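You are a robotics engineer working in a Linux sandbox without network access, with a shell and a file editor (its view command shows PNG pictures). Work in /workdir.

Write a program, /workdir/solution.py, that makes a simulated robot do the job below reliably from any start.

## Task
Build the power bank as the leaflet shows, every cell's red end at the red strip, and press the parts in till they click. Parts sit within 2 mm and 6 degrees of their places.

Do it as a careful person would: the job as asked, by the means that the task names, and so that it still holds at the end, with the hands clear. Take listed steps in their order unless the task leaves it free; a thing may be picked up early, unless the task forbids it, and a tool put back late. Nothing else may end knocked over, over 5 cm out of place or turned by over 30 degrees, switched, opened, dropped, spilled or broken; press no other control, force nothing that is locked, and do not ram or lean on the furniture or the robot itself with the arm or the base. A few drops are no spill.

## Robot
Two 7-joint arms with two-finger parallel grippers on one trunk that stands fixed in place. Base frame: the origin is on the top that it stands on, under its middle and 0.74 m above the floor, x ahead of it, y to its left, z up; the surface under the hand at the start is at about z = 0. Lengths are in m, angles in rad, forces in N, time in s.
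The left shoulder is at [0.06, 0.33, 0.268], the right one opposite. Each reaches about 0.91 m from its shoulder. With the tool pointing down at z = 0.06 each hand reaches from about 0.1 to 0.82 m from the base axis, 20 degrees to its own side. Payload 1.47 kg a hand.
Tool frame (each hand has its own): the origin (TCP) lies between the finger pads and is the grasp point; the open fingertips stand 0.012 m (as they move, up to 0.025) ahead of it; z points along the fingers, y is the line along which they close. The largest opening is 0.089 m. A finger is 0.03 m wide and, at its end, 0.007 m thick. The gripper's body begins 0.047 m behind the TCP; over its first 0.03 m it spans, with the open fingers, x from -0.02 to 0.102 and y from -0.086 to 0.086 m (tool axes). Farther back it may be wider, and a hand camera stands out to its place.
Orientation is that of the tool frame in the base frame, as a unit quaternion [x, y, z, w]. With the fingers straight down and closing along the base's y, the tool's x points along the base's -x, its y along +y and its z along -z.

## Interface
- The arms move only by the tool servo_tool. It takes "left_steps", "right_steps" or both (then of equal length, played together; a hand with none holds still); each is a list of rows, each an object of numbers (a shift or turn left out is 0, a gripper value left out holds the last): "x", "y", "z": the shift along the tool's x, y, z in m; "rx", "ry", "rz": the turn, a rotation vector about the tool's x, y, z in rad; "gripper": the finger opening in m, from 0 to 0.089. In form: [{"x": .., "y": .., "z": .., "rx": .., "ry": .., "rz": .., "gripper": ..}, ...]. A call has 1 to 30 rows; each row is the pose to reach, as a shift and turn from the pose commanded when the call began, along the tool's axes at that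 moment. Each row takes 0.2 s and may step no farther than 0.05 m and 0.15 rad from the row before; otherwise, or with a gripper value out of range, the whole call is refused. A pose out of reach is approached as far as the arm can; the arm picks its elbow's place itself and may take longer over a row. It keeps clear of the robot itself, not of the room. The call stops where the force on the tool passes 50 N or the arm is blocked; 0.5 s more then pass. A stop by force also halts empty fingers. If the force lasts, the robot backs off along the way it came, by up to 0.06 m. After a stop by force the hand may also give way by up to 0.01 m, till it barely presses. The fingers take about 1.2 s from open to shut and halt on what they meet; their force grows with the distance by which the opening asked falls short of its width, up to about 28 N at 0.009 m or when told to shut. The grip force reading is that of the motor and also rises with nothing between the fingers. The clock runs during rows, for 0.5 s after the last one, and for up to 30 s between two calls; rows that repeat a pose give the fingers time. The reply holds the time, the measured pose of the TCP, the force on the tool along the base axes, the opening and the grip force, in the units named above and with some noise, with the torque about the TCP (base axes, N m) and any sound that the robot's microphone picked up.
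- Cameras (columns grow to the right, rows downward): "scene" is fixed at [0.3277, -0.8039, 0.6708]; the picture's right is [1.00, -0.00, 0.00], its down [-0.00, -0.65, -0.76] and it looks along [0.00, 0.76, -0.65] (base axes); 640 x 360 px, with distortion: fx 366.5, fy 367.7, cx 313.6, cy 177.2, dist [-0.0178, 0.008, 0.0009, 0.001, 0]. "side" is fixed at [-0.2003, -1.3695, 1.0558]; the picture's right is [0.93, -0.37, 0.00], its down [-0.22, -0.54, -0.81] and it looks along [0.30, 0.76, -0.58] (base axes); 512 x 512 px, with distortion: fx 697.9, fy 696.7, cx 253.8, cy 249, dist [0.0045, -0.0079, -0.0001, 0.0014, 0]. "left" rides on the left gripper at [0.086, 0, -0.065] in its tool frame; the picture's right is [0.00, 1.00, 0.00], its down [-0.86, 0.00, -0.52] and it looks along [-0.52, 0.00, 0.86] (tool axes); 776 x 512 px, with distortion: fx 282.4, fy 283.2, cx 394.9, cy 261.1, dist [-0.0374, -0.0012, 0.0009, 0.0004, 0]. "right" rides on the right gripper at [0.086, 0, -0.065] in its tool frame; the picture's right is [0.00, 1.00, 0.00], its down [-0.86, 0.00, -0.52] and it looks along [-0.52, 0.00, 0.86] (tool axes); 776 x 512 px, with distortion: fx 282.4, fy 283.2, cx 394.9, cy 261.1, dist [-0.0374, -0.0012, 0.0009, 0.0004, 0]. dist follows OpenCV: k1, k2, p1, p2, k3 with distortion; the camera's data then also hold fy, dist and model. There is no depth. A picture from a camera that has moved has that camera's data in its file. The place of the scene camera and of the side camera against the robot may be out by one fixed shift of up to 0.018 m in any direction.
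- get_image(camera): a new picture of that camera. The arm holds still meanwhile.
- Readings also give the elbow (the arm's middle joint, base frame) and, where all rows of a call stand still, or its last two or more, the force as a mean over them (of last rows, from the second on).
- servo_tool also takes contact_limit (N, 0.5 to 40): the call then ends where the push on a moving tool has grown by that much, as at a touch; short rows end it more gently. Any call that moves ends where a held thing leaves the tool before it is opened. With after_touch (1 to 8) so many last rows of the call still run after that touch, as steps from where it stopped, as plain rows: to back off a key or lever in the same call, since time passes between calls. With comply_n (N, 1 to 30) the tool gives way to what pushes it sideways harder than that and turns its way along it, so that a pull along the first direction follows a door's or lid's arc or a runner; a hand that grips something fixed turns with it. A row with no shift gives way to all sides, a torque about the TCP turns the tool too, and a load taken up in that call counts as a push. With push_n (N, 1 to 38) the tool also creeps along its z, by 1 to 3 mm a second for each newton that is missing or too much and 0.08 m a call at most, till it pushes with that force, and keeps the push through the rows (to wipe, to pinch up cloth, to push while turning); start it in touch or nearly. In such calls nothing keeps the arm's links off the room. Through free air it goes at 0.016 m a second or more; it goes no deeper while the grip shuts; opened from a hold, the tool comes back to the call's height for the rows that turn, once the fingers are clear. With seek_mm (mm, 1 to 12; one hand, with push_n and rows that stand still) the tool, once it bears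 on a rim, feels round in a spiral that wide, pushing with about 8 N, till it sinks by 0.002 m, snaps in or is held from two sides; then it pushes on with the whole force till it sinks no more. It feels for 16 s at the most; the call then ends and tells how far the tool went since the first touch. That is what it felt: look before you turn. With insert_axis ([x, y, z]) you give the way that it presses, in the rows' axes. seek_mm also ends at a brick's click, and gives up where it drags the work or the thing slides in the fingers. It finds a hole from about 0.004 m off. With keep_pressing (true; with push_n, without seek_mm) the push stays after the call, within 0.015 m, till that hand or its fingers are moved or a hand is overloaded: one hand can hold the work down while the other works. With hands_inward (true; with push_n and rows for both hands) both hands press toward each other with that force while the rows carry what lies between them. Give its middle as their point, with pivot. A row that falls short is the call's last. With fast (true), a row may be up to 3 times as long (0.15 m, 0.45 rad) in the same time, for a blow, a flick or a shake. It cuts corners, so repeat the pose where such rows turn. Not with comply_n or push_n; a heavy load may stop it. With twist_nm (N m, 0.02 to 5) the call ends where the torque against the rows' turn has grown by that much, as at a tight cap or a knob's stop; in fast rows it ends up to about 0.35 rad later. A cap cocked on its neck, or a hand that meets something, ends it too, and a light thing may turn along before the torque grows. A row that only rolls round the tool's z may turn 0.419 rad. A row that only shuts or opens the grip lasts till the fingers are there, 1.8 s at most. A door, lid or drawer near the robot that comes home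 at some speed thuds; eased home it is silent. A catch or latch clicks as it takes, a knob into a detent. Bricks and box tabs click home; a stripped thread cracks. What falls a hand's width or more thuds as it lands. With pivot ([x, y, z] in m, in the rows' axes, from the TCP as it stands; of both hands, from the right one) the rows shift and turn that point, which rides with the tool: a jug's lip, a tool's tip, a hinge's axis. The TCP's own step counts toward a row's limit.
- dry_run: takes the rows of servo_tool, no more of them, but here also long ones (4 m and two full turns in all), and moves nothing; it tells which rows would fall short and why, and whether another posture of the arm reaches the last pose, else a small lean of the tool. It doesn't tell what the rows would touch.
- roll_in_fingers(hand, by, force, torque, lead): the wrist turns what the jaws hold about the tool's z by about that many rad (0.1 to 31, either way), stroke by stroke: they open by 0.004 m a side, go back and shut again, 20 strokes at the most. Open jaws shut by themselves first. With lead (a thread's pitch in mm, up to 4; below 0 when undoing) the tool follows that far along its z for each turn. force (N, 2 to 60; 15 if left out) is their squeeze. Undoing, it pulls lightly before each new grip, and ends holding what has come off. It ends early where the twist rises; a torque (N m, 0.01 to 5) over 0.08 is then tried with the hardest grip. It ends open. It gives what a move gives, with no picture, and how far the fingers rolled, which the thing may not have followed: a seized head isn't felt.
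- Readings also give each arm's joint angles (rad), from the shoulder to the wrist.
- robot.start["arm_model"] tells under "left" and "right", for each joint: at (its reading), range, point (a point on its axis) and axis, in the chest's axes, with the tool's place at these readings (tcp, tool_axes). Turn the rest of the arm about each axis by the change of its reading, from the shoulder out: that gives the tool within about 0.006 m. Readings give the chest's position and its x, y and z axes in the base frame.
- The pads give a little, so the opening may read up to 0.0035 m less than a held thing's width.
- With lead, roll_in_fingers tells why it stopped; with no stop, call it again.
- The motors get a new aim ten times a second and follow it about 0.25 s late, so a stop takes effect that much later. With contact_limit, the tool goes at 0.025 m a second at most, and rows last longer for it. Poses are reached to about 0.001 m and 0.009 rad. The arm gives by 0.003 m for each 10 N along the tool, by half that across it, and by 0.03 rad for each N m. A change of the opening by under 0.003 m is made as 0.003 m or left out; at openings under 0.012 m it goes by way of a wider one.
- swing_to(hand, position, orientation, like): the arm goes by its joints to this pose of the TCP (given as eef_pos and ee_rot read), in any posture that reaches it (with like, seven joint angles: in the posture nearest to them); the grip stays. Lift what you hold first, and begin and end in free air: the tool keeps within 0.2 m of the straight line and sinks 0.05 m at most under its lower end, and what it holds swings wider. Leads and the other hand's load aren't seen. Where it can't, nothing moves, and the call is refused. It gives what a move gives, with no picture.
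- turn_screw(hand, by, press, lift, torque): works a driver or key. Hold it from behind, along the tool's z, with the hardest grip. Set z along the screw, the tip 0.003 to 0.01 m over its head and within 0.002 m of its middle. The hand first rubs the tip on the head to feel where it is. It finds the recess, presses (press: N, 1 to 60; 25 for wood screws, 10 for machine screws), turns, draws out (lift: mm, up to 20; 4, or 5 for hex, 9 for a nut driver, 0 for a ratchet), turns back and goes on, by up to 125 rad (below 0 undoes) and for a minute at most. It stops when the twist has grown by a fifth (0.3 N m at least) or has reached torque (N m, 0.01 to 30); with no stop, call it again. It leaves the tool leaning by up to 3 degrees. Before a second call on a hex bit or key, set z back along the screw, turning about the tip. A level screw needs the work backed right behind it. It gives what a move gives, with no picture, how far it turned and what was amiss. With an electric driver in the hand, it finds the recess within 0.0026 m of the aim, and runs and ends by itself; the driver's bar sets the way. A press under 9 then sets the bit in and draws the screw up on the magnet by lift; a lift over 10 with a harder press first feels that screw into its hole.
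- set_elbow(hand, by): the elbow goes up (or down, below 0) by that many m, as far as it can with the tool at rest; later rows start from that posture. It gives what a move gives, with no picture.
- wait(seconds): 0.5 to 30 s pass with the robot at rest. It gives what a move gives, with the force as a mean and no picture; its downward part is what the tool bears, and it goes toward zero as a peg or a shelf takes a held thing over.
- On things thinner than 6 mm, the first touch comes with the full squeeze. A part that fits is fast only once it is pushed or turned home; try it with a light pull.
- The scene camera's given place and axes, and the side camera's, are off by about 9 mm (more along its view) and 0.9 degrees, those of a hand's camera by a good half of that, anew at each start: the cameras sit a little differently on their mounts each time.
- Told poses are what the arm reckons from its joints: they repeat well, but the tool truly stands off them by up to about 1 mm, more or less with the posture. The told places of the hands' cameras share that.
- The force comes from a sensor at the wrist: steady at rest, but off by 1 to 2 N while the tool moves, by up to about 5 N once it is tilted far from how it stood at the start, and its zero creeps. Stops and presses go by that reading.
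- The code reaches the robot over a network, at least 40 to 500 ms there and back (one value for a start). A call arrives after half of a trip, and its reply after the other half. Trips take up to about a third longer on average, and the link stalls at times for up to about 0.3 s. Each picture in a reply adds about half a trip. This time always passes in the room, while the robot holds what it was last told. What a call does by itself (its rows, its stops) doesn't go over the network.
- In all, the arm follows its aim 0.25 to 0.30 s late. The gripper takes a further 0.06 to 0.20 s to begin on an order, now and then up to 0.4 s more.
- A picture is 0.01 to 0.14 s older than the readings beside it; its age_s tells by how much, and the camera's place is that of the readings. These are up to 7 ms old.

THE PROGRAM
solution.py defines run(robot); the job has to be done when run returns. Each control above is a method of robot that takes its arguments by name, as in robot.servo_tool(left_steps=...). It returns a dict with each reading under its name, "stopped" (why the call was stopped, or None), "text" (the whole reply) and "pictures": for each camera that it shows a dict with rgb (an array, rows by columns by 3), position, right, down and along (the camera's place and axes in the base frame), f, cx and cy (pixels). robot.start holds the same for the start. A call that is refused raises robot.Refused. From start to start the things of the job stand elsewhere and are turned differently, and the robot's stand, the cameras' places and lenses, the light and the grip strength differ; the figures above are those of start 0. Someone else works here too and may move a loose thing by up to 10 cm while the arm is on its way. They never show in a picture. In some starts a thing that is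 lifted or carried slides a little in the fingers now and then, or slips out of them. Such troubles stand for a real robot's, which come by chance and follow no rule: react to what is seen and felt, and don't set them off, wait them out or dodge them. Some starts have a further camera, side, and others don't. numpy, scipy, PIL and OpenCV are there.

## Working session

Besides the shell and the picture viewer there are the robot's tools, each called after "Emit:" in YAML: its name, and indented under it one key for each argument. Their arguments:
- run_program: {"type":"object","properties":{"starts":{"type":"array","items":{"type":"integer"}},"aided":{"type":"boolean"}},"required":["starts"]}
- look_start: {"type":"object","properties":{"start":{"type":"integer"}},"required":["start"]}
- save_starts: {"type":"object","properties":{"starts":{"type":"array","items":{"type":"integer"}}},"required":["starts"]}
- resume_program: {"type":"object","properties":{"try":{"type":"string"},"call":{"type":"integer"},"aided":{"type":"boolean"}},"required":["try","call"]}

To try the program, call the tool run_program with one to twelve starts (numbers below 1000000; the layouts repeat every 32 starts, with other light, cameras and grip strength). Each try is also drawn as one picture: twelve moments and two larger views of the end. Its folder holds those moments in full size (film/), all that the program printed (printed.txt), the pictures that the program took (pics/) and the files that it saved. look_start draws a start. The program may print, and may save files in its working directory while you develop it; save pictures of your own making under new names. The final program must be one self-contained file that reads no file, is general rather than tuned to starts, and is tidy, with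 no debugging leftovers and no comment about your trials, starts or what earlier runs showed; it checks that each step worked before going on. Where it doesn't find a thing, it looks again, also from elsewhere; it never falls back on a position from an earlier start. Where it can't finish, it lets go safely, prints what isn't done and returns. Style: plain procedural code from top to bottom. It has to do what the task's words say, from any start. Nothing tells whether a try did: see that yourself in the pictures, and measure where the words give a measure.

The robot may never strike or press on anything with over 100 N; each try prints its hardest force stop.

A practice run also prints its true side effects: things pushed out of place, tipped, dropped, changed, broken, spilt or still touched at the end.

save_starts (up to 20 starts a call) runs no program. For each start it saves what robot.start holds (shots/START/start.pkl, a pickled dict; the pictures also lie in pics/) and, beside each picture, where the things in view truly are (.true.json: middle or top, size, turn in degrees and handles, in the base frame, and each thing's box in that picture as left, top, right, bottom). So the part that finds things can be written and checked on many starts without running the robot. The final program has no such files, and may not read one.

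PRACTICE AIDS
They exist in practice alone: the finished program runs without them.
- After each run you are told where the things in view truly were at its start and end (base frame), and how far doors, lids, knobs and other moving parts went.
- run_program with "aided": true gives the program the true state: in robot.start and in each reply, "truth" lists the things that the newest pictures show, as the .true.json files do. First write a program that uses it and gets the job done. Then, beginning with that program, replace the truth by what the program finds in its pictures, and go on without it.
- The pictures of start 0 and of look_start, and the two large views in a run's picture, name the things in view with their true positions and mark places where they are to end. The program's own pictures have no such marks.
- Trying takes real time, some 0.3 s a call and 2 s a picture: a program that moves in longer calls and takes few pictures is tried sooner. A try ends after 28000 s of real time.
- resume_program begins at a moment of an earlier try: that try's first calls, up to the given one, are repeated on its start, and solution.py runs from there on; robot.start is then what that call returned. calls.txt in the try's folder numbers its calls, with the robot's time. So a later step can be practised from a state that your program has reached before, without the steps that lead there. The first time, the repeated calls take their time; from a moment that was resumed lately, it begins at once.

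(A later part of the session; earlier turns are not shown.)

```bash
cd /workdir && cat src/g_plan.py src/f_look.py
```

```text
# ---------------------------------------------------------------- choosing a grasp

GRIPPER_BODY = np.r_[corners([0.105], (-0.03, 0.03), [-0.05]), corners((-0.02, 0.02), (-0.065, 0.065), [-0.047])]
FINGER_PLAY = 0.006


def lowest_fingertip(tool, width):
    outer = width / 2 + FINGER_PLAY + 0.007
    return apply(tool, corners((-0.015, 0.015), (-outer, outer), [tip_reach(width)]))[:, 2].min()


def tip_offset(hand, tool):
    return apply(tool, (0, 0, 0.025))[:2] - SHOULDER[hand]


def least_radius(hand, tool):
    """About how near to the arm's foot the fingertips get with the tool turned like this."""
    _, _, _, twist, _, lean_in = to_polar(hand, tool, 0)
    return 0.165 - 0.15 * lean_in + 0.03 * max(-np.cos(twist), 0)


def awkwardness(hand, tool, margin=0.0):
    """0 where the arm reaches the pose with ease, more where it may not, infinite where it is not to try."""
    radius = np.linalg.norm(tip_offset(hand, tool))
    short, body = least_radius(hand, tool) + margin - radius, apply(tool, GRIPPER_BODY)
    by_trunk = np.linalg.norm(body[:, :2], axis=1).min() < 0.06
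    to_other_arm = np.linalg.norm(body[:, :2] - SHOULDER[other_hand(hand)], axis=1).min()
    if short > 0.03 or radius > 0.72 or by_trunk or to_other_arm < 0.07 or posture_for(hand, [tool]) is None:
        return np.inf
    into_leaflet = (body[:, 0] - 0.4 * body[:, 2]).max() - world["front"] - 0.11
    return (max(short, 0) / 0.01 + max(radius - 0.5, 0) / 0.1 + max(into_leaflet, 0) / 0.005
            + 8 * (to_other_arm < 0.15) + 0.2 * (not suits(hand, tool, 0)))


def obstacles(part):
    """Points on the case and on the other things near this part."""
    points = [apply(world["case"]["left"], grid(flat((x0 + x1) / 2, side * (y0 + y1) / 2, top, 0), ((x1 - x0) / 2, (y1 - y0) / 2),
                                                min(x1 - x0, y1 - y0, 8) / 2) * MM)
              for x0, x1, y0, y1, top in CASE_BLOCKS for side in (-1, 1)]
    for name, place in [other for other in known_things() if other is not part]:
        thing = THINGS[name]
        top = grid(np.eye(4), thing["half size"], min(4, *thing["half size"]))
        if name == "cell":
            top[..., 2] = np.sqrt(np.maximum(CELL_RADIUS ** 2 - top[..., 0] ** 2, 0))
            points.append(apply(place, top * MM))
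        else:
            points += [apply(place, (top + (0, 0, height)) * MM) for height in (0, -thing["depth"])]
        if name == "cover":
            points.append(apply(place, grid(flat(0, 0, thing["peak"], 0), (44, 8), 4) * MM))
    points = np.concatenate([some.reshape(-1, 3) for some in points])
    return np.r_[points[np.linalg.norm(points - part[1][:3, 3], axis=1) < 0.2], [(0, 0, -1)]]


def clearance(tool, width, points):
    """How far the points are from the room that the open fingers and the gripper's body sweep on their way in."""
    x, y, z = apply(inverse(tool), points).T
    behind = tip_reach(width) - z
    fingers = np.max([np.abs(x) - 0.015, np.abs(y) - width / 2 - FINGER_PLAY - 0.0075 - 0.15 * behind, -behind], axis=0)
    body = np.max([np.abs(x - 0.041) - 0.063, np.abs(y) - 0.07, z + 0.045], axis=0)
    return min(fingers.min(), body.min())


def usual_holds(name):
    """The part's own grips from above, also slid along the fingers and leant."""
    thing, holds = THINGS[name], []
    for heading, width, depth, rim, drawback in thing["grips"]:
        by_ends = name == "cell" and heading == ALONG_X
        slides = (0, -7, 7) if by_ends else (0, -12, 12, -22, 22) if name == "cell" else (0,)
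        pitches = (0,) if by_ends or max(thing["half size"]) > 40 else (0, -8, 8, -16, 16, -23, 23)
        spins = (0, -8, 8, -16, 16, -23, 23) if name == "cell" else (0,)
        for flip, slide, pitch, spin in itertools.product((0, np.pi), slides, pitches, spins):
            tips = pointing_down(thing.get("grip shift", 0) * MM * (heading == ALONG_X), 0, -depth * MM, heading + flip)
            grasp = tips @ pose((slide * MM, 0, 0), (0, np.radians(pitch), 0)) @ pose((0, 0, -tip_reach(width * MM)))
            holds.append({"cost": drawback + (abs(pitch) + abs(spin)) / 12 + abs(slide) / 15, "grasp": grasp,
                          "spin": np.radians(spin), "width": width * MM, "rim": rim, "thin": depth > thing["depth"] - 2})
    return holds


def other_holds(name):
    """Grips across any two faces of a part, from any side."""
    half, holds = np.array([*THINGS[name]["half size"], THINGS[name]["depth"] / 2]), []
    for across, inward, beside in itertools.permutations(range(3)):
        reach = half[beside]
        slides = [0] + [0.5 * reach, 0.75 * reach, reach + 6, reach + 11.5] * int(reach > 3)
        bites = [6, 3.5] if half[inward] > 3.5 else [2 * half[inward] - 0.7]
        for side, flip, slide, bite in itertools.product((-1, 1), (-1, 1), {*slides, *np.negative(slides)}, bites):
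            grasp, width, overlap = np.eye(4), 2 * half[across] * MM, reach + 15 - abs(slide)
            grasp[:3, 1], grasp[:3, 2] = flip * np.eye(3)[across], side * np.eye(3)[inward]
            grasp[:3, 0] = np.cross(grasp[:3, 1], grasp[:3, 2])
            grasp[:3, 3] = apply(grasp, (slide, 0, bite - half[inward] - tip_reach(width) / MM)) * MM - (0, 0, half[2] * MM)
            cost = 3 + abs(slide) / 40 + (overlap < 10) + 2 * (overlap < 5) + (bite < bites[0])
            if width < 0.06:
                holds.append({"cost": cost, "grasp": grasp, "spin": 0, "width": width, "rim": None, "thin": len(bites) == 1})
    return holds


def holds_for(name):
    if name not in world["holds"]:
        holds = usual_holds(name) + ([] if name in ("cell", "cover") else other_holds(name))
        world["holds"][name] = sorted(holds, key=lambda hold: hold["cost"])
    return world["holds"][name]


def gripper_points(hold):
    inner, tip = hold["width"] / 2, tip_reach(hold["width"])
    fingers = corners(np.linspace(-0.015, 0.015, 7), (-inner - 0.008, -inner, inner, inner + 0.008), tip - np.arange(0, 0.07, 0.005))
    body = corners(np.linspace(-0.03, 0.112, 7), np.linspace(-0.09, 0.09, 7), (-0.04, -0.08, -0.12))
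    return apply(hold["grasp"], np.r_[fingers, body])


def second_hold(name, first):
    """The best hold from above for the other hand while this one lasts, and its cost."""
    if "second" not in first:
        first["second"] = (np.inf, None)
        for hold in holds_for(name):
            if hold["grasp"][2, 2] < -0.999 and hold["cost"] < first["second"][0]:
                room = min(clearance(one["grasp"], one["width"], gripper_points(other)) for one, other in ((hold, first), (first, hold)))
                cost = hold["cost"] + max(4 - room / MM, 0)
                if room > 0.9 * MM and cost < first["second"][0]:
                    first["second"] = (cost, hold)
    return first["second"]


def was_refused(hand, posture, tool):
    return any((hand, posture) == refusal[:2] and distance(tool, refusal[2]) < 0.025 for refusal in world["refused"])


def hover_over(hand, tool, back):
    """The pose from which the camera has the grasp in the middle of its picture, moved off the arm's foot if need be."""
    hover = tool @ pose((0, 0, -back))
    out = tip_offset(hand, hover)
    short = max(least_radius(hand, hover) + 0.02, 0.19) - np.linalg.norm(out)
    return pose(np.r_[out / np.linalg.norm(out) * max(short, 0), 0]) @ hover


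def plans_with(hand, part, hold, tool, seat):
    """The ways for this arm to take the part with this tool pose: straight to its seat, or to set it down first."""
    name, place = part
    hover, seated = hover_over(hand, tool, 0.12 if name == "cover" else 0.085), world["case"][hand] @ seat @ hold["grasp"]
    fits_in = hold["rim"] is not None and (upright(place) or name in ("cell", "bar", "cover"))
    for posture in (0, 1, -1):
        if all(suits(hand, spot, posture) for spot in (tool, hover)) and not was_refused(hand, posture, tool):
            detour = awkwardness(hand, seated) if fits_in and suits(hand, seated, posture) else np.inf
            direct = detour < 6 and not was_refused(hand, posture, seated)
            cost = (detour if direct else 6) + 0.5 * (posture != world["posture"][hand]) + 0.05 * abs(posture)
            yield {"cost": cost + 2 * (posture != 0 and hold["grasp"][2, 2] > -0.8), "hand": hand, "posture": posture,
                   "part": part, "hold": hold, "tool": tool, "hover": hover, "seated": seated, "direct": direct,
                   "held": inverse(hold["grasp"]), "gap": hold["width"] + 2 * FINGER_PLAY}


def choose_grasp(name, seat):
    """The best part, hand and hold to fill this seat; a part that has fallen comes first."""
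    best = {"cost": np.inf}
    for part in [part for part in world["loose"] if part[0] == name]:
        place, others, located = part[1], obstacles(part), part is world["located"]
        ground = np.clip(box_corners(*part)[:, 2].min(), 0, 4 * MM)
        for hold in holds_for(name):
            cost, width = hold["cost"] + 20 * (not located), hold["width"]
            if cost >= best["cost"]:
                break
            tool = place @ pose(turn=(0, hold["spin"], 0)) @ hold["grasp"]
            too_low = ground + MM - lowest_fingertip(tool, width)
            if tool[2, 2] > -0.75 or too_low > (5 if hold["thin"] else 2) * MM:
                continue
            cost += max(too_low / MM - 2, 0) + 1.5 * max(2 - clearance(tool, width, others) / MM, 0)
            cost += 15 * (located and world["unmeasured"] and width < 18 * MM)
            if hold["grasp"][2, 2] > -0.8 and cost < best["cost"]:
                cost += second_hold(name, hold)[0]
            for hand in HANDS:
                effort = cost + 0.3 * min(distance(world["aim"][hand], tool) / 0.15, 3)
                effort += awkwardness(hand, tool) if effort < best["cost"] else 0
                for plan in plans_with(hand, part, hold, raised(tool, max(too_low, 0)), seat) if effort < best["cost"] else ():
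                    best = min(best, dict(plan, cost=plan["cost"] + effort), key=lambda plan: plan["cost"])
    return best if best["cost"] < np.inf else None


def free_spots(plan):
    """Poses for setting the held part down upright on bare table, the best first."""
    hand, name, step = plan["hand"], plan["part"][0], 0.006
    points = grid(flat(0.28, world["jig"][1][1, 3], 0, 0), (0.24, 0.54), step)
    bare = (paint_maps(world["survey"], points, ["white"])[0] > 0.6) & on_bench(points, 0.02)
    for other, place in [world["jig"]] + world["loose"]:
        bare &= (np.abs(apply(inverse(place), points)[..., :2]) / MM > np.maximum(THINGS[other]["half size"], 15)).any(-1)
    room = cv2.distanceTransform(np.pad(bare, 1).astype(np.uint8), cv2.DIST_L2, 5)[1:-1, 1:-1] * step
    footprint, spots = grid(np.eye(4), THINGS[name]["half size"], min(THINGS[name]["half size"])) * MM, []
    for point in points[::4, ::4][room[::4, ::4] > 0.03]:
        for turn in (0, np.pi / 2, -np.pi / 2, np.pi):
            spot = flat(*point[:2], THINGS[name]["depth"] * MM, yaw_of(world["jig"][1]) + 0.95 * turn)
            space, tool = sample(room, (apply(spot, footprint) - points[0, 0])[..., :2] / step).min(), spot @ inverse(plan["held"])
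            if space > 0.012 and np.linalg.norm(point) > 0.17 and suits(hand, tool, plan["posture"]):
                cost = awkwardness(hand, tool, 0.08) + max(0.04 - space, 0) / 0.005
                spots.append((cost + 0.4 * abs(turn) + 3 * np.linalg.norm(point - world["jig"][1][:3, 3]), spot))
    return [spot for cost, spot in sorted(spots, key=lambda spot: spot[0]) if cost < np.inf]


def meeting_poses(plan, second):
    """Poses of both tools for handing the part over beyond the case, each hand from its own side, the best first."""
    giver, taker = plan["hand"], other_hand(plan["hand"])
    grasps, middle = (inverse(plan["held"]), second["grasp"]), (0, 0, -THINGS[plan["part"][0]]["depth"] / 2 * MM)
    onward = Rotation.align_vectors([(0, OUTER_SIDE[taker], 0)], [grasps[0][:3, 2] - grasps[1][:3, 2]])[0].as_rotvec()
    choices = []
    for roll, swivel in itertools.product(np.arange(16) * np.pi / 8, (0, -0.35, 0.35)):
        place = flat(world["front"] + 0.02, 0, 0, swivel) @ pose(turn=(0, roll, 0)) @ pose(turn=onward) @ inverse(pose(middle))
        bodies = np.concatenate([apply(place @ grasp, GRIPPER_BODY) for grasp in grasps] + [box_corners(plan["part"][0], place)])
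        tools = [raised(place, 0.075 - bodies[:, 2].min()) @ grasp for grasp in grasps]
        if max(tool[2, 2] for tool in tools) < 0.1 and suits(giver, tools[0], plan["posture"]) and suits(taker, tools[1], 0):
            twists = [to_polar(hand, tool, 0)[3] for hand, tool in zip((giver, taker), tools)]
            choices.append((2 * (tools[0][2, 2] + tools[1][2, 2]) + abs(swivel) + 0.1 * np.square(twists).sum(), tools))
    return [tools for _, tools in sorted(choices, key=lambda choice: choice[0])]


# ---------------------------------------------------------------- looking round

def survey(radius=0.33, height=0.32, bearings=(-1.1, -0.35, 0.4, 1.2)):
    views = []
    for hand in sorted(HANDS, key=world["parked"].get):
        for bearing in sorted(bearings, reverse=world["parked"][hand]):
            travel(hand, from_polar(hand, radius, bearing * OUTER_SIDE[hand], height, 0.0, lean_in=-0.1), 0.089)
            views.append(take_view(hand))
    world["survey"] = views


def view_from_above(hand, point, height, twist):
    radius, bearing = to_polar(hand, pointing_down(min(point[0], world["front"]), point[1], 0, 0), 0)[:2]
    travel(hand, from_polar(hand, np.clip(radius, 0.26, 0.66), np.clip(bearing, -1.9, 1.9), height, twist), 0.089)
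    return take_view(hand)


def look_at_case(hand, jig):
    """Views the case from all sides, which also calibrates this hand's camera; tells whether that worked."""
    sightings, case = [], None
    for twist, height, along in ((0, 0.2, 0), (-2.3, 0.13, 0), (-0.8, 0.11, 0), (0, 0.12, -0.07), (0, 0.12, 0.07),
                                 (0.8, 0.13, 0), (2.3, 0.11, 0)):
        view = view_from_above(hand, apply(jig, (along, 0, 0)), height, twist)
        if case is None:
            seen = find("jig", [view], jig[:2, 3], (0.03, 0.03), yaws=yaw_of(jig) + np.radians(np.arange(-6, 7)))
            guesses = [flat(*place[:2, 3], 0, yaw_of(place) + turn) for place in seen for turn in (0, np.pi)]
        else:
            guesses = [case]
        fits = [fit_case(view, fit_case(view, guess, 0.014)[0], 0.003) for guess in guesses]
        for place, numbers, pixels in sorted(fits, key=lambda fit: -len(fit[1]))[:1]:
            if len(numbers) >= 9:
                sightings.append((view, numbers, pixels))
                case = world["case"][hand] = calibrate(hand, sightings, place)
    note("case", hand, [len(s[1]) for s in sightings], None if case is None else np.r_[case[:2, 3] * 1000, np.degrees(yaw_of(case))])
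    return len(sightings) >= 3


def find_case():
    for radius, height in ((0.33, 0.32), (0.30, 0.24)):
        survey(radius, height)
        world["table colour"] = {hand: table_colour([view for view in world["survey"] if view["hand"] == hand]) for hand in HANDS}
        for jig in find("jig", world["survey"], (0.28, 0), (0.2, 0.5)):
            world["front"] = jig[0, 3] + 0.08
            if all([look_at_case(hand, jig) for hand in HANDS[::-1]]):
                world["jig"] = ("jig", raised(world["case"]["left"], jig[2, 3]))
                return True
    return False


def as_supplied(name, place, before):
    """Of a part that looks alike both ways round from above, takes the way that is nearer to the pose before."""
    against = np.cos(yaw_of(place) - yaw_of(before)) < 0
    return place @ flat(0, 0, 0, np.pi) if "alike" in THINGS[name] and against else place


def find_loose_parts(reach=0.25):
    world["loose"] = []
    for name in filter(open_seats, THINGS):
        taken = [world["jig"]] + world["loose"] + [part for part in world["ruled out"] if part[0] == name]
        found = find(name, world["survey"], (0.26, world["jig"][1][1, 3]), (reach, 0.66), len(open_seats(name)), taken)
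        world["loose"] += [(name, as_supplied(name, place, world["jig"][1])) for place in found]


def look_closely(name, views, before):
    """Renews what is known of such parts round this pose, and farther round if none is there; tells whether it saw one."""
    middle, known = before[:2, 3], world["loose"]
    for half in (0.035, 0.13):
        world["loose"] = [part for part in known if part[0] != name or np.abs(part[1][:2, 3] - middle).max() > half - 0.005]
        count = max(len(open_seats(name)) - sum(other == name for other, _ in world["loose"]), 1)
        fits = [fit_resting(name, views, place, THINGS[name]["heights"])
                for place in find(name, views, middle, (half, half), count, [world["jig"]] + world["loose"])]
        note_close(name, half, fits)
        found = [(name, as_supplied(name, place, before)) for place, support in fits if support > 0.55]
        world["loose"] += found
        if found:
            return True
    world["loose"] = known
    return False


def is_at(name, views, place):
    return likeness_of(name, views, 1)(place[None])[0] > 0.55 * THINGS[name]["least likeness"]


def look_round(name, before):
    """Views a place from four sides and searches it for a part that lies any way up; tells whether it found one."""
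    thing, near = THINGS[name], before
    world["last place"][name] = before
    for _ in range(3):
        hand = min(HANDS, key=lambda hand: abs(np.linalg.norm(near[:2, 3] - SHOULDER[hand]) - 0.4) + 0.1 * world["parked"][hand])
        views = [view_from_above(hand, near[:3, 3], 0.12, twist) for twist in (-2.3, -0.8, 0.8, 2.3)]
        place, likeness = locate(name, views, near, 0.16)
        note_located(name, place, likeness)
        if likeness < thing["least likeness"] - 0.08:
            return False
        if np.linalg.norm(place[:2, 3] - near[:2, 3]) < 0.06:
            break
        near = place
    if likeness < thing["least likeness"]:
        return False
    place = way_round(name, place, views, before)
    if upright(place):
        fine, support = fit_resting(name, views, place, [place[2, 3] / MM])
        note_close(name, 0, [(fine, support)])
        place = fine if support > 0.6 and distance(fine, place) < 0.02 else place
    world["located"], world["unmeasured"] = (name, place), thing.get("alike") == 8
    world["loose"].append(world["located"])
    return True


def search_again(name, number):
    """Looks over the whole table from new places, then round where the part was last, then into the case."""
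    survey(*[(0.33, 0.32), (0.30, 0.22), (0.38, 0.26)][number])
    find_loose_parts(0.25 + 0.03 * number)
    before = world["last place"].get(name, world["jig"][1])
    if sum(other == name for other, _ in world["loose"]) < len(open_seats(name)):
        spots = [pose((0.1 * number * np.cos(turn), 0.1 * number * np.sin(turn), 0)) @ before for turn in (0, 2.1, -2.1)]
        any(look_round(name, spot) for spot in spots[:3 if number else 1] + [world["jig"][1]])
        world["last place"][name] = before
```

```bash
cd /workdir && cat src/c_see.py src/d_case.py src/e_fit.py
```

```text
# ---------------------------------------------------------------- pictures

# Hue and its tolerance in degrees, least and most saturation, least and most brightness against the table.
PAINTS = {
    "red": (355, 13, 0.33, 2, 0.15, 9),
    "orange": (18, 14, 0.3, 2, 0.2, 9),
    "wood": (32, 12, 0.2, 0.62, 0.2, 9),
    "yellow": (51, 11, 0.35, 2, 0.3, 9),
    "green": (147, 25, 0.25, 2, 0.2, 9),
    "purple": (265, 25, 0.38, 2, 0.15, 9),
    "navy": (226, 11, 0.35, 2, 0.1, 0.65),
    "white": (0, 999, -1, 0.35, 0.5, 9),
    "grey": (0, 999, -1, 0.32, 0.18, 9),
    "dark": (0, 999, -1, 0.4, -1, 0.6),
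}


def share_of(paint, colours):
    """How much each pixel looks like the paint, from 0 to 1."""
    middle, tolerance, *limits = PAINTS[paint]
    hue, saturation, brightness = cv2.split(cv2.cvtColor(colours, cv2.COLOR_RGB2HSV))
    margins = [(tolerance - np.abs((hue - middle + 180) % 360 - 180)) / (0.6 * tolerance),
               (saturation - limits[0]) / 0.15, (limits[1] - saturation) / 0.15,
               (brightness - limits[2]) / 0.15, (limits[3] - brightness) / 0.15]
    return np.clip(np.min(margins, axis=0) + 0.5, 0, 1)


def take_view(hand):
    picture = world["robot"].get_image(camera=hand)["pictures"][hand]
    told = np.eye(4)
    told[:3] = np.column_stack([picture[key] for key in ("right", "down", "along", "position")])
    return {"hand": hand, "rgb": picture["rgb"], "told": told, "tool": measured(hand), "gap": opening(hand),
            "focal": np.array([picture["f"], picture["fy"]]), "centre": np.array([picture["cx"], picture["cy"]]),
            "dist": np.array(picture["dist"], float)}


def colours_of(view):
    return view["rgb"].astype(np.float32) / world["table colour"][view["hand"]]


def camera_of(view):
    mount = world["mount"][view["hand"]]
    return view["told"] @ pose(mount[:3], mount[3:])


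def project(view, points, camera=None):
    local = apply(inverse(camera_of(view) if camera is None else camera), points)
    x, y = (np.clip(local[..., k] / np.maximum(local[..., 2], 1e-4), -1.8, 1.8) for k in (0, 1))
    k1, k2, p1, p2, k3 = view["dist"]
    square = x * x + y * y
    gain = 1 + square * (k1 + square * (k2 + square * k3))
    bent = np.stack([x * gain + 2 * p1 * x * y + p2 * (square + 2 * x * x),
                     y * gain + 2 * p2 * x * y + p1 * (square + 2 * y * y)], -1)
    return bent * view["focal"] + view["centre"]


def sample(image, pixels):
    return cv2.remap(image, pixels.astype(np.float32), None, cv2.INTER_LINEAR)


def blot(mask, view, points):
    cv2.fillConvexPoly(mask, cv2.convexHull(np.round(project(view, points)).astype(np.int32)), 0)


def unhidden(view, margin=1.5 * MM):
    """1 where the picture shows the room, 0 where it shows the gripper."""
    mask = np.ones(view["rgb"].shape[:2], np.float32)
    inner, tip, wide = view["gap"] / 2 - margin, tip_reach(view["gap"]) + margin, 0.015 + margin
    for side in (-1, 1):
        outer = inner + 2 * margin
        finger = np.r_[corners((-wide, wide), (side * inner, side * (outer + 0.008)), [tip]),
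                       corners((-wide, wide), (side * inner, side * (outer + 0.014)), [tip - 0.04])]
        knuckle = corners((-wide, wide), (side * inner, side * (outer + 0.03)), (tip - 0.036, tip - 0.07))
        blot(mask, view, apply(view["tool"], finger))
        blot(mask, view, apply(view["tool"], knuckle))
    blot(mask, view, apply(view["tool"], corners([0.03], (-0.07, 0, 0.07), (-0.044 + margin, -0.07))))
    return mask


def grid(frame, half_size, step):
    xs, ys = (np.arange(-round(half / step), round(half / step) + 1) * step for half in half_size)
    return apply(frame, np.stack([*np.meshgrid(xs, ys), np.zeros((len(ys), len(xs)))], -1))


def table_colour(views):
    """The table is grey and fills most of the working area: that gives a camera's colour cast and brightness."""
    points = grid(flat(0.28, 0, 0, 0), (0.2, 0.5), 0.008)
    pixels = [sample(view["rgb"], project(view, points))[sample(unhidden(view, 0.008), project(view, points)) > 0.9]
              for view in views]
    logs = np.log(np.concatenate(pixels) + 1.0)
    logs = logs[logs.min(1) > np.log(45)]
    tint = logs - logs.mean(1, keepdims=True)
    cast = np.zeros(3)
    for tolerance in (0.25, 0.12, 0.06):
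        near = np.abs(tint - cast).max(1) < tolerance
        cast = np.median(tint[near], axis=0)
    return np.exp(cast + np.median(logs[near].mean(1))).astype(np.float32)


def paint_maps(views, points, paints):
    """The share of each paint at the points, as a mean over the views that counts near and steep ones most."""
    sums, total = np.zeros((len(paints), *points.shape[:2]), np.float32), 1e-3
    for view in views:
        pixels, offset = project(view, points), camera_of(view)[:3, 3] - points
        weight = sample(unhidden(view, 0.004), pixels) * (offset[..., 2] / (offset ** 2).sum(-1)) ** 2
        colours = sample(colours_of(view), pixels)
        sums += [weight * share_of(paint, colours) for paint in paints]
        total = total + weight
    return (sums / total).astype(np.float32)


def top_view_kernel(thing, paint, yaw, extent):
    """Weights that give the paint's mean share on the thing, turned by the yaw, less its share round it."""
    local = grid(flat(0, 0, 0, -yaw), (extent, extent), thing["grain"] * MM)[..., :2] / MM
    box = lambda half, centre: np.clip((half - np.abs(local - centre)) / thing["grain"] + 0.5, 0, 1).prod(-1)
    shape = np.zeros(local.shape[:2])
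    for patch_paint, half, centre in thing["top view"]:
        shape += box(half, centre) * ((patch_paint == paint) - shape)
    rest = box(np.add(thing["half size"], 8), 0) - shape
    thin = min(thing["half size"]) < 3
    return (shape / shape.sum() - (1.8 if thin else 1) * rest / rest.sum()).astype(np.float32)


def find(name, views, middle, half_size, count=1, taken=(), yaws=None):
    """Slides and turns the thing's top view over an area; gives its likeliest poses outside the things already taken."""
    thing = THINGS[name]
    step, extent = thing["grain"] * MM, (np.hypot(*thing["half size"]) + 12) * MM
    paints = sorted({patch[0] for patch in thing["top view"]} & set(PAINTS))
    points = grid(flat(*middle, 0, 0), np.add(half_size, extent), step)
    if yaws is None:
        yaws = np.linspace(0, 2 * np.pi, 8 * int(np.clip(0.5 * extent / step, 4, 15)), endpoint=False)
        yaws = yaws[:len(yaws) // 2] if "alike" in thing else yaws
    best, best_rest = np.full(points.shape[:2], -9.0), np.zeros((*points.shape[:2], 2))
    for height in thing["heights"]:
        maps = paint_maps(views, points + (0, 0, (height - thing.get("below", 0)) * MM), paints)
        for yaw in yaws:
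            score = np.mean([cv2.filter2D(shares, -1, top_view_kernel(thing, paint, yaw, extent), borderType=cv2.BORDER_CONSTANT)
                             for paint, shares in zip(paints, maps)], axis=0)
            best_rest[score > best] = height * MM, yaw
            best = np.maximum(best, score)
    best[(np.abs(points[..., :2] - middle) > half_size).any(-1)] = -9
    found, taken = [], list(taken)
    while len(found) < count:
        for other, place in taken:
            best[(np.abs(apply(inverse(place), points)[..., :2]) / MM < np.add(THINGS[other]["half size"], 6)).all(-1)] = -9
        at = np.unravel_index(best.argmax(), best.shape)
        if best[at] < thing["least score"]:
            break
        found.append(flat(*points[at][:2], *best_rest[at]))
        note_score(name, best[at], found[-1])
        taken = [(name, found[-1])]
    return found


# ---------------------------------------------------------------- the case

# Printed marks on the case's floor and the screws of its jig, in mm in the case's frame.
MARKS = ([("plus", x, 22, 14.3) for x in BAYS] + [("minus", x, -22, 14.3) for x in BAYS]
         + [("screw", x, y, 12.3) for x in (-60, 60) for y in (-51, 51)])
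MARK_PLACES = np.array([mark[1:] for mark in MARKS]) * MM


def sight_marks(view, case, reach, clear):
    """Looks for the marks near where this pose of the case has them; gives their numbers and pixels."""
    step = 0.4 * MM
    plane = raised(case, 0.015)
    points = grid(plane, (0.125, 0.08), step)
    pixels = project(view, points)
    logs, seen = np.log(sample(colours_of(view), pixels) + 0.06), sample(clear, pixels)
    x, y = np.abs(grid(np.eye(4), (5.6 * MM, 5.6 * MM), step)[..., :2] / MM).transpose(2, 0, 1)
    stroke = np.clip(np.minimum(4.1 - x, 1.1 - y) / 0.4 + 0.5, 0, 1)
    looks = {"plus": (logs[..., 0] - logs[..., 1], np.maximum(stroke, stroke.T)),
             "minus": (logs.mean(-1), stroke[6:-6]),
             "screw": (logs[..., 2], np.clip((3.5 - np.hypot(x, y)) / 0.4 + 0.5, 0, 1))}
    matches = {}
    for kind, (channel, shape) in looks.items():
        shape = cv2.GaussianBlur(shape.astype(np.float32), (0, 0), 1.0)
        match = np.nan_to_num(cv2.matchTemplate(channel, shape, cv2.TM_CCOEFF_NORMED))
        match = np.pad(match, [(size // 2, size // 2) for size in shape.shape])
        matches[kind] = np.clip(match, 0, 1) * (cv2.erode(seen, np.ones((21, 21))) > 0.9)
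    eye = apply(inverse(plane), camera_of(view)[:3, 3])
    rays = MARK_PLACES - [0, 0, 0.015] - eye
    expected = np.round((eye - rays * eye[2] / rays[:, 2:])[:, 1::-1] / step).astype(int) + np.array(seen.shape) // 2
    window = lambda image, at, half: image[at[0] - half:at[0] + half + 1, at[1] - half:at[1] + half + 1]
    peak = lambda image: np.array(np.unravel_index(image.argmax(), image.shape)) - image.shape[0] // 2
    votes = {kind: cv2.dilate(match ** 4, np.ones((7, 7))) + 0.1 * match ** 4 for kind, match in matches.items()}
    expected += peak(sum(window(votes[mark[0]], at, int(reach / step)) for mark, at in zip(MARKS, expected)))
    numbers, places = [], []
    for number, (mark, at) in enumerate(zip(MARKS, expected)):
        near = window(matches[mark[0]], at + peak(window(matches[mark[0]], at, 7)), 1)
        if near[1, 1] > 0.78 and near[1, 1] == near.max() and near.min() > 0:
            at = at + peak(window(matches[mark[0]], at, 7))
            fine = [0.5 * (a - c) / (a - 2 * b + c - 1e-9) for a, b, c in (near[1], near[:, 1])]
            numbers.append(number)
            places.append(points[at[0], at[1]] + plane[:3, :2] @ fine * step)
    return numbers, project(view, np.reshape(places, (-1, 3)))


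def fit_case(view, case, reach, clear=None):
    """The pose of the case as this one view has it, and the marks that agree with it."""
    clear = unhidden(view) if clear is None else clear
    numbers, pixels = sight_marks(view, case, reach, clear)
    moved = lambda change: case @ pose(change[:3], change[3:])
    misses = lambda change: project(view, apply(moved(change), MARK_PLACES[numbers])) - pixels
    doubt = np.array([2, 2, 0.12, 0.4, 0.4, 2.5]) * reach
    change = least_squares(lambda x: np.r_[misses(x).ravel() / 0.3, x / doubt], np.zeros(6), loss="soft_l1", x_scale=doubt).x
    good = np.linalg.norm(misses(change), axis=1) < 1.2
    return moved(change), np.array(numbers, int)[good], pixels[good]


def calibrate(hand, sightings, case):
    """Solves for the camera's true place on its mount and for the case; each view may be a little off besides."""
    def misses(x):
        places, result = apply(flat(x[6], x[7], 0, x[8]), MARK_PLACES), [x[:3] / 0.01, x[3:6] / 0.01]
        for (view, numbers, pixels), slack in zip(sightings, x[9:].reshape(-1, 6)):
            camera = view["told"] @ pose(x[:3] + slack[:3], x[3:6] + slack[3:])
            result += [(project(view, places[numbers], camera) - pixels).ravel() / 0.2, slack[:3] / 0.0004, slack[3:] / 0.001]
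        return np.concatenate(result)

    first = np.r_[world["mount"][hand], case[:2, 3], yaw_of(case), np.zeros(6 * len(sightings))]
    x = least_squares(misses, first, loss="soft_l1", x_scale=MM).x
    world["mount"][hand] = x[:6]
    return flat(x[6], x[7], 0, x[8])


# ---------------------------------------------------------------- fine places of the parts

def cell_edges(eye):
    """A cell's flanks as seen from the eye, its far end and the border of its red end."""
    toward = np.arctan2(eye[0], eye[2])
    spread = np.arccos(min(CELL_RADIUS / np.hypot(eye[0], eye[2]), 1))
    outward = lambda angle: np.array([np.sin(angle), 0, np.cos(angle)])
    edges = [("green", CELL_RADIUS * outward(toward + side * spread) + (0, y, 0), outward(toward + side * spread))
             for side in (-1, 1) for y in np.linspace(-29, 21, 14)]
    for angle in toward + np.linspace(-0.8, 0.8, 6):
        edges.append(("red", CELL_RADIUS * outward(angle) + (0, 24.1, 0), (0, -1, 0)))
        edges.append(("green", CELL_RADIUS * outward(angle) + (0, -32.5, 0), (0, -1, 0)))
    return edges


def rim_edges(name):
    edges = []
    for tint, half, centre in THINGS[name]["rims"]:
        for axis in (0, 1):
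            along = half[1 - axis] - min(1.5, 0.5 * half[1 - axis])
            for side in (-1, 1):
                for offset in np.linspace(-along, along, int(np.clip(along, 4, 14))):
                    point, normal = np.r_[centre, 0.0], np.zeros(3)
                    point[axis] += side * half[axis]
                    point[1 - axis] += offset
                    normal[axis] = side
                    edges.append((tint, point, normal))
    return edges


def contrast(colours, tints, pixels, normals):
    """How much more of its tint each edge point has a pixel inside than a pixel outside."""
    inside, outside = (sample(colours, pixels + side * normals) for side in (-1, 1))
    return ((inside - outside) * tints).sum(-1) / ((inside + outside).mean(-1) + 0.25)


def fit_edges(name, views, guess, frame, search, doubt, margin=1.5 * MM):
    """Moves the part from the guess till its edges lie on those in the views.

    search and doubt give, for shifts and turns about the frame's axes, how far to try and how far the guess
    may be off. Gives the pose and the share of the edge points in sight that agree with it.
    """
    moved = lambda change: frame @ pose(change[:3], change[3:6]) @ inverse(frame) @ guess
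    seen = []
    for view in views:
        eye = apply(inverse(guess), camera_of(view)[:3, 3]) / MM
        tints, points, normals = zip(*(cell_edges(eye) if name == "cell" else rim_edges(name)))
        points, normals = np.array(points) * MM, np.array(normals, float)
        pixels, ahead = (project(view, apply(guess, points + shift * normals)) for shift in (0, MM))
        along = np.cross(normals, [0, 0, 1]) if name != "cell" else np.where(normals[:, 1:2] == 0, [0, 1, 0], np.cross(points, [0, 1, 0]) * 100)
        tangent = project(view, apply(guess, points + MM * along)) - pixels
        across = tangent[:, ::-1] * [1, -1] / np.linalg.norm(tangent, axis=1, keepdims=True)
        across *= np.sign((across * (ahead - pixels)).sum(1, keepdims=True))
        clear = sample(unhidden(view, margin), pixels[None])[0] > 0.99
        if clear.any():
            colours = cv2.GaussianBlur(colours_of(view), (0, 0), 0.6)
            seen.append((view, colours, np.array([TINTS[tint] for tint in tints])[clear], points[clear], across[clear]))
    if not seen:
        return guess, 0.0

    lever = max(THINGS[name]["half size"]) * MM
    steps = [0.8 * MM] * 3 + [0.8 * MM / lever] * 3
    ranges = [np.arange(-int(span / step), int(span / step) + 1) * step for span, step in zip(search, steps)]
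    changes = np.stack(np.meshgrid(*ranges), -1).reshape(-1, 6)
    turns = Rotation.from_rotvec(changes[:, 3:]).as_matrix()
    score = -0.02 * ((changes / np.maximum(doubt, search)) ** 2).sum(1)
    for view, colours, tints, points, across in seen:
        tried = apply(inverse(frame) @ guess, points) @ turns.transpose(0, 2, 1) + changes[:, None, :3]
        score += np.tanh(contrast(colours, tints, project(view, apply(frame, tried)), 1.3 * across) / 0.2).sum(1) / 3
    change = changes[score.argmax()]

    # Further unknowns: how far blur moves all edges outward, and a shift of each view but the last,
    # as the arm's own errors change with its pose.
    offsets = np.arange(-3, 3.01, 0.25)
    unknowns = np.r_[change, np.zeros(1 + 3 * len(seen))]
    scale = np.r_[doubt, 1.0, np.full(3 * len(seen) - 3, 0.15 * MM), np.full(3, 1e-6)]
    edge_pixels = lambda x: [project(view, apply(moved(x), points) + slack)
                             for (view, _, _, points, _), slack in zip(seen, x[7:].reshape(-1, 3))]
    for _ in range(2):
        targets = []
        for pixels, (_, colours, tints, _, across) in zip(edge_pixels(unknowns), seen):
            profile = contrast(colours, tints, pixels + offsets[:, None, None] * across, across)
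            strength = profile.max(0)
            crest = np.maximum(profile - 0.7 * strength, 0) + 1e-9
            sharp = (strength > 0.04) & (np.abs(offsets[profile.argmax(0)]) < 3)
            targets.append(((pixels * across).sum(1) + offsets @ crest / crest.sum(0), sharp))
        misses = lambda x: np.concatenate([((pixels * sight[4]).sum(1) + x[6] - target)[sharp]
                                           for pixels, sight, (target, sharp) in zip(edge_pixels(x), seen, targets)])
        unknowns = least_squares(lambda x: np.r_[misses(x) / 1.2, x / scale], unknowns, loss="soft_l1", x_scale=scale).x
    note_fit(name, seen, targets, moved(unknowns))
    return moved(unknowns), (np.abs(misses(unknowns)) < 1.3).sum() / sum(len(sharp) for _, sharp in targets)


def fit_resting(name, views, guess, heights):
    half_size, loosely = THINGS[name]["half size"], name in ("cell", "cover")
    tilt, lengthwise = 0.015 if loosely else 0.003, (16 if half_size[0] > 80 else 6) * MM
    search = [lengthwise, 6 * MM, 0, 0, 0, 3 / max(half_size)]
    doubt = np.array([lengthwise, 6 * MM, (3 if loosely else 1.5) * MM, tilt, 1e-4 if name == "cell" else tilt, 0.2])
    guesses = [flat(*guess[:2, 3], height * MM, yaw_of(guess)) for height in heights]
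    place, support = max((fit_edges(name, views, guess, guess, search, doubt) for guess in guesses), key=lambda fit: fit[1])
    return flat(*place[:3, 3], yaw_of(place)), support
```

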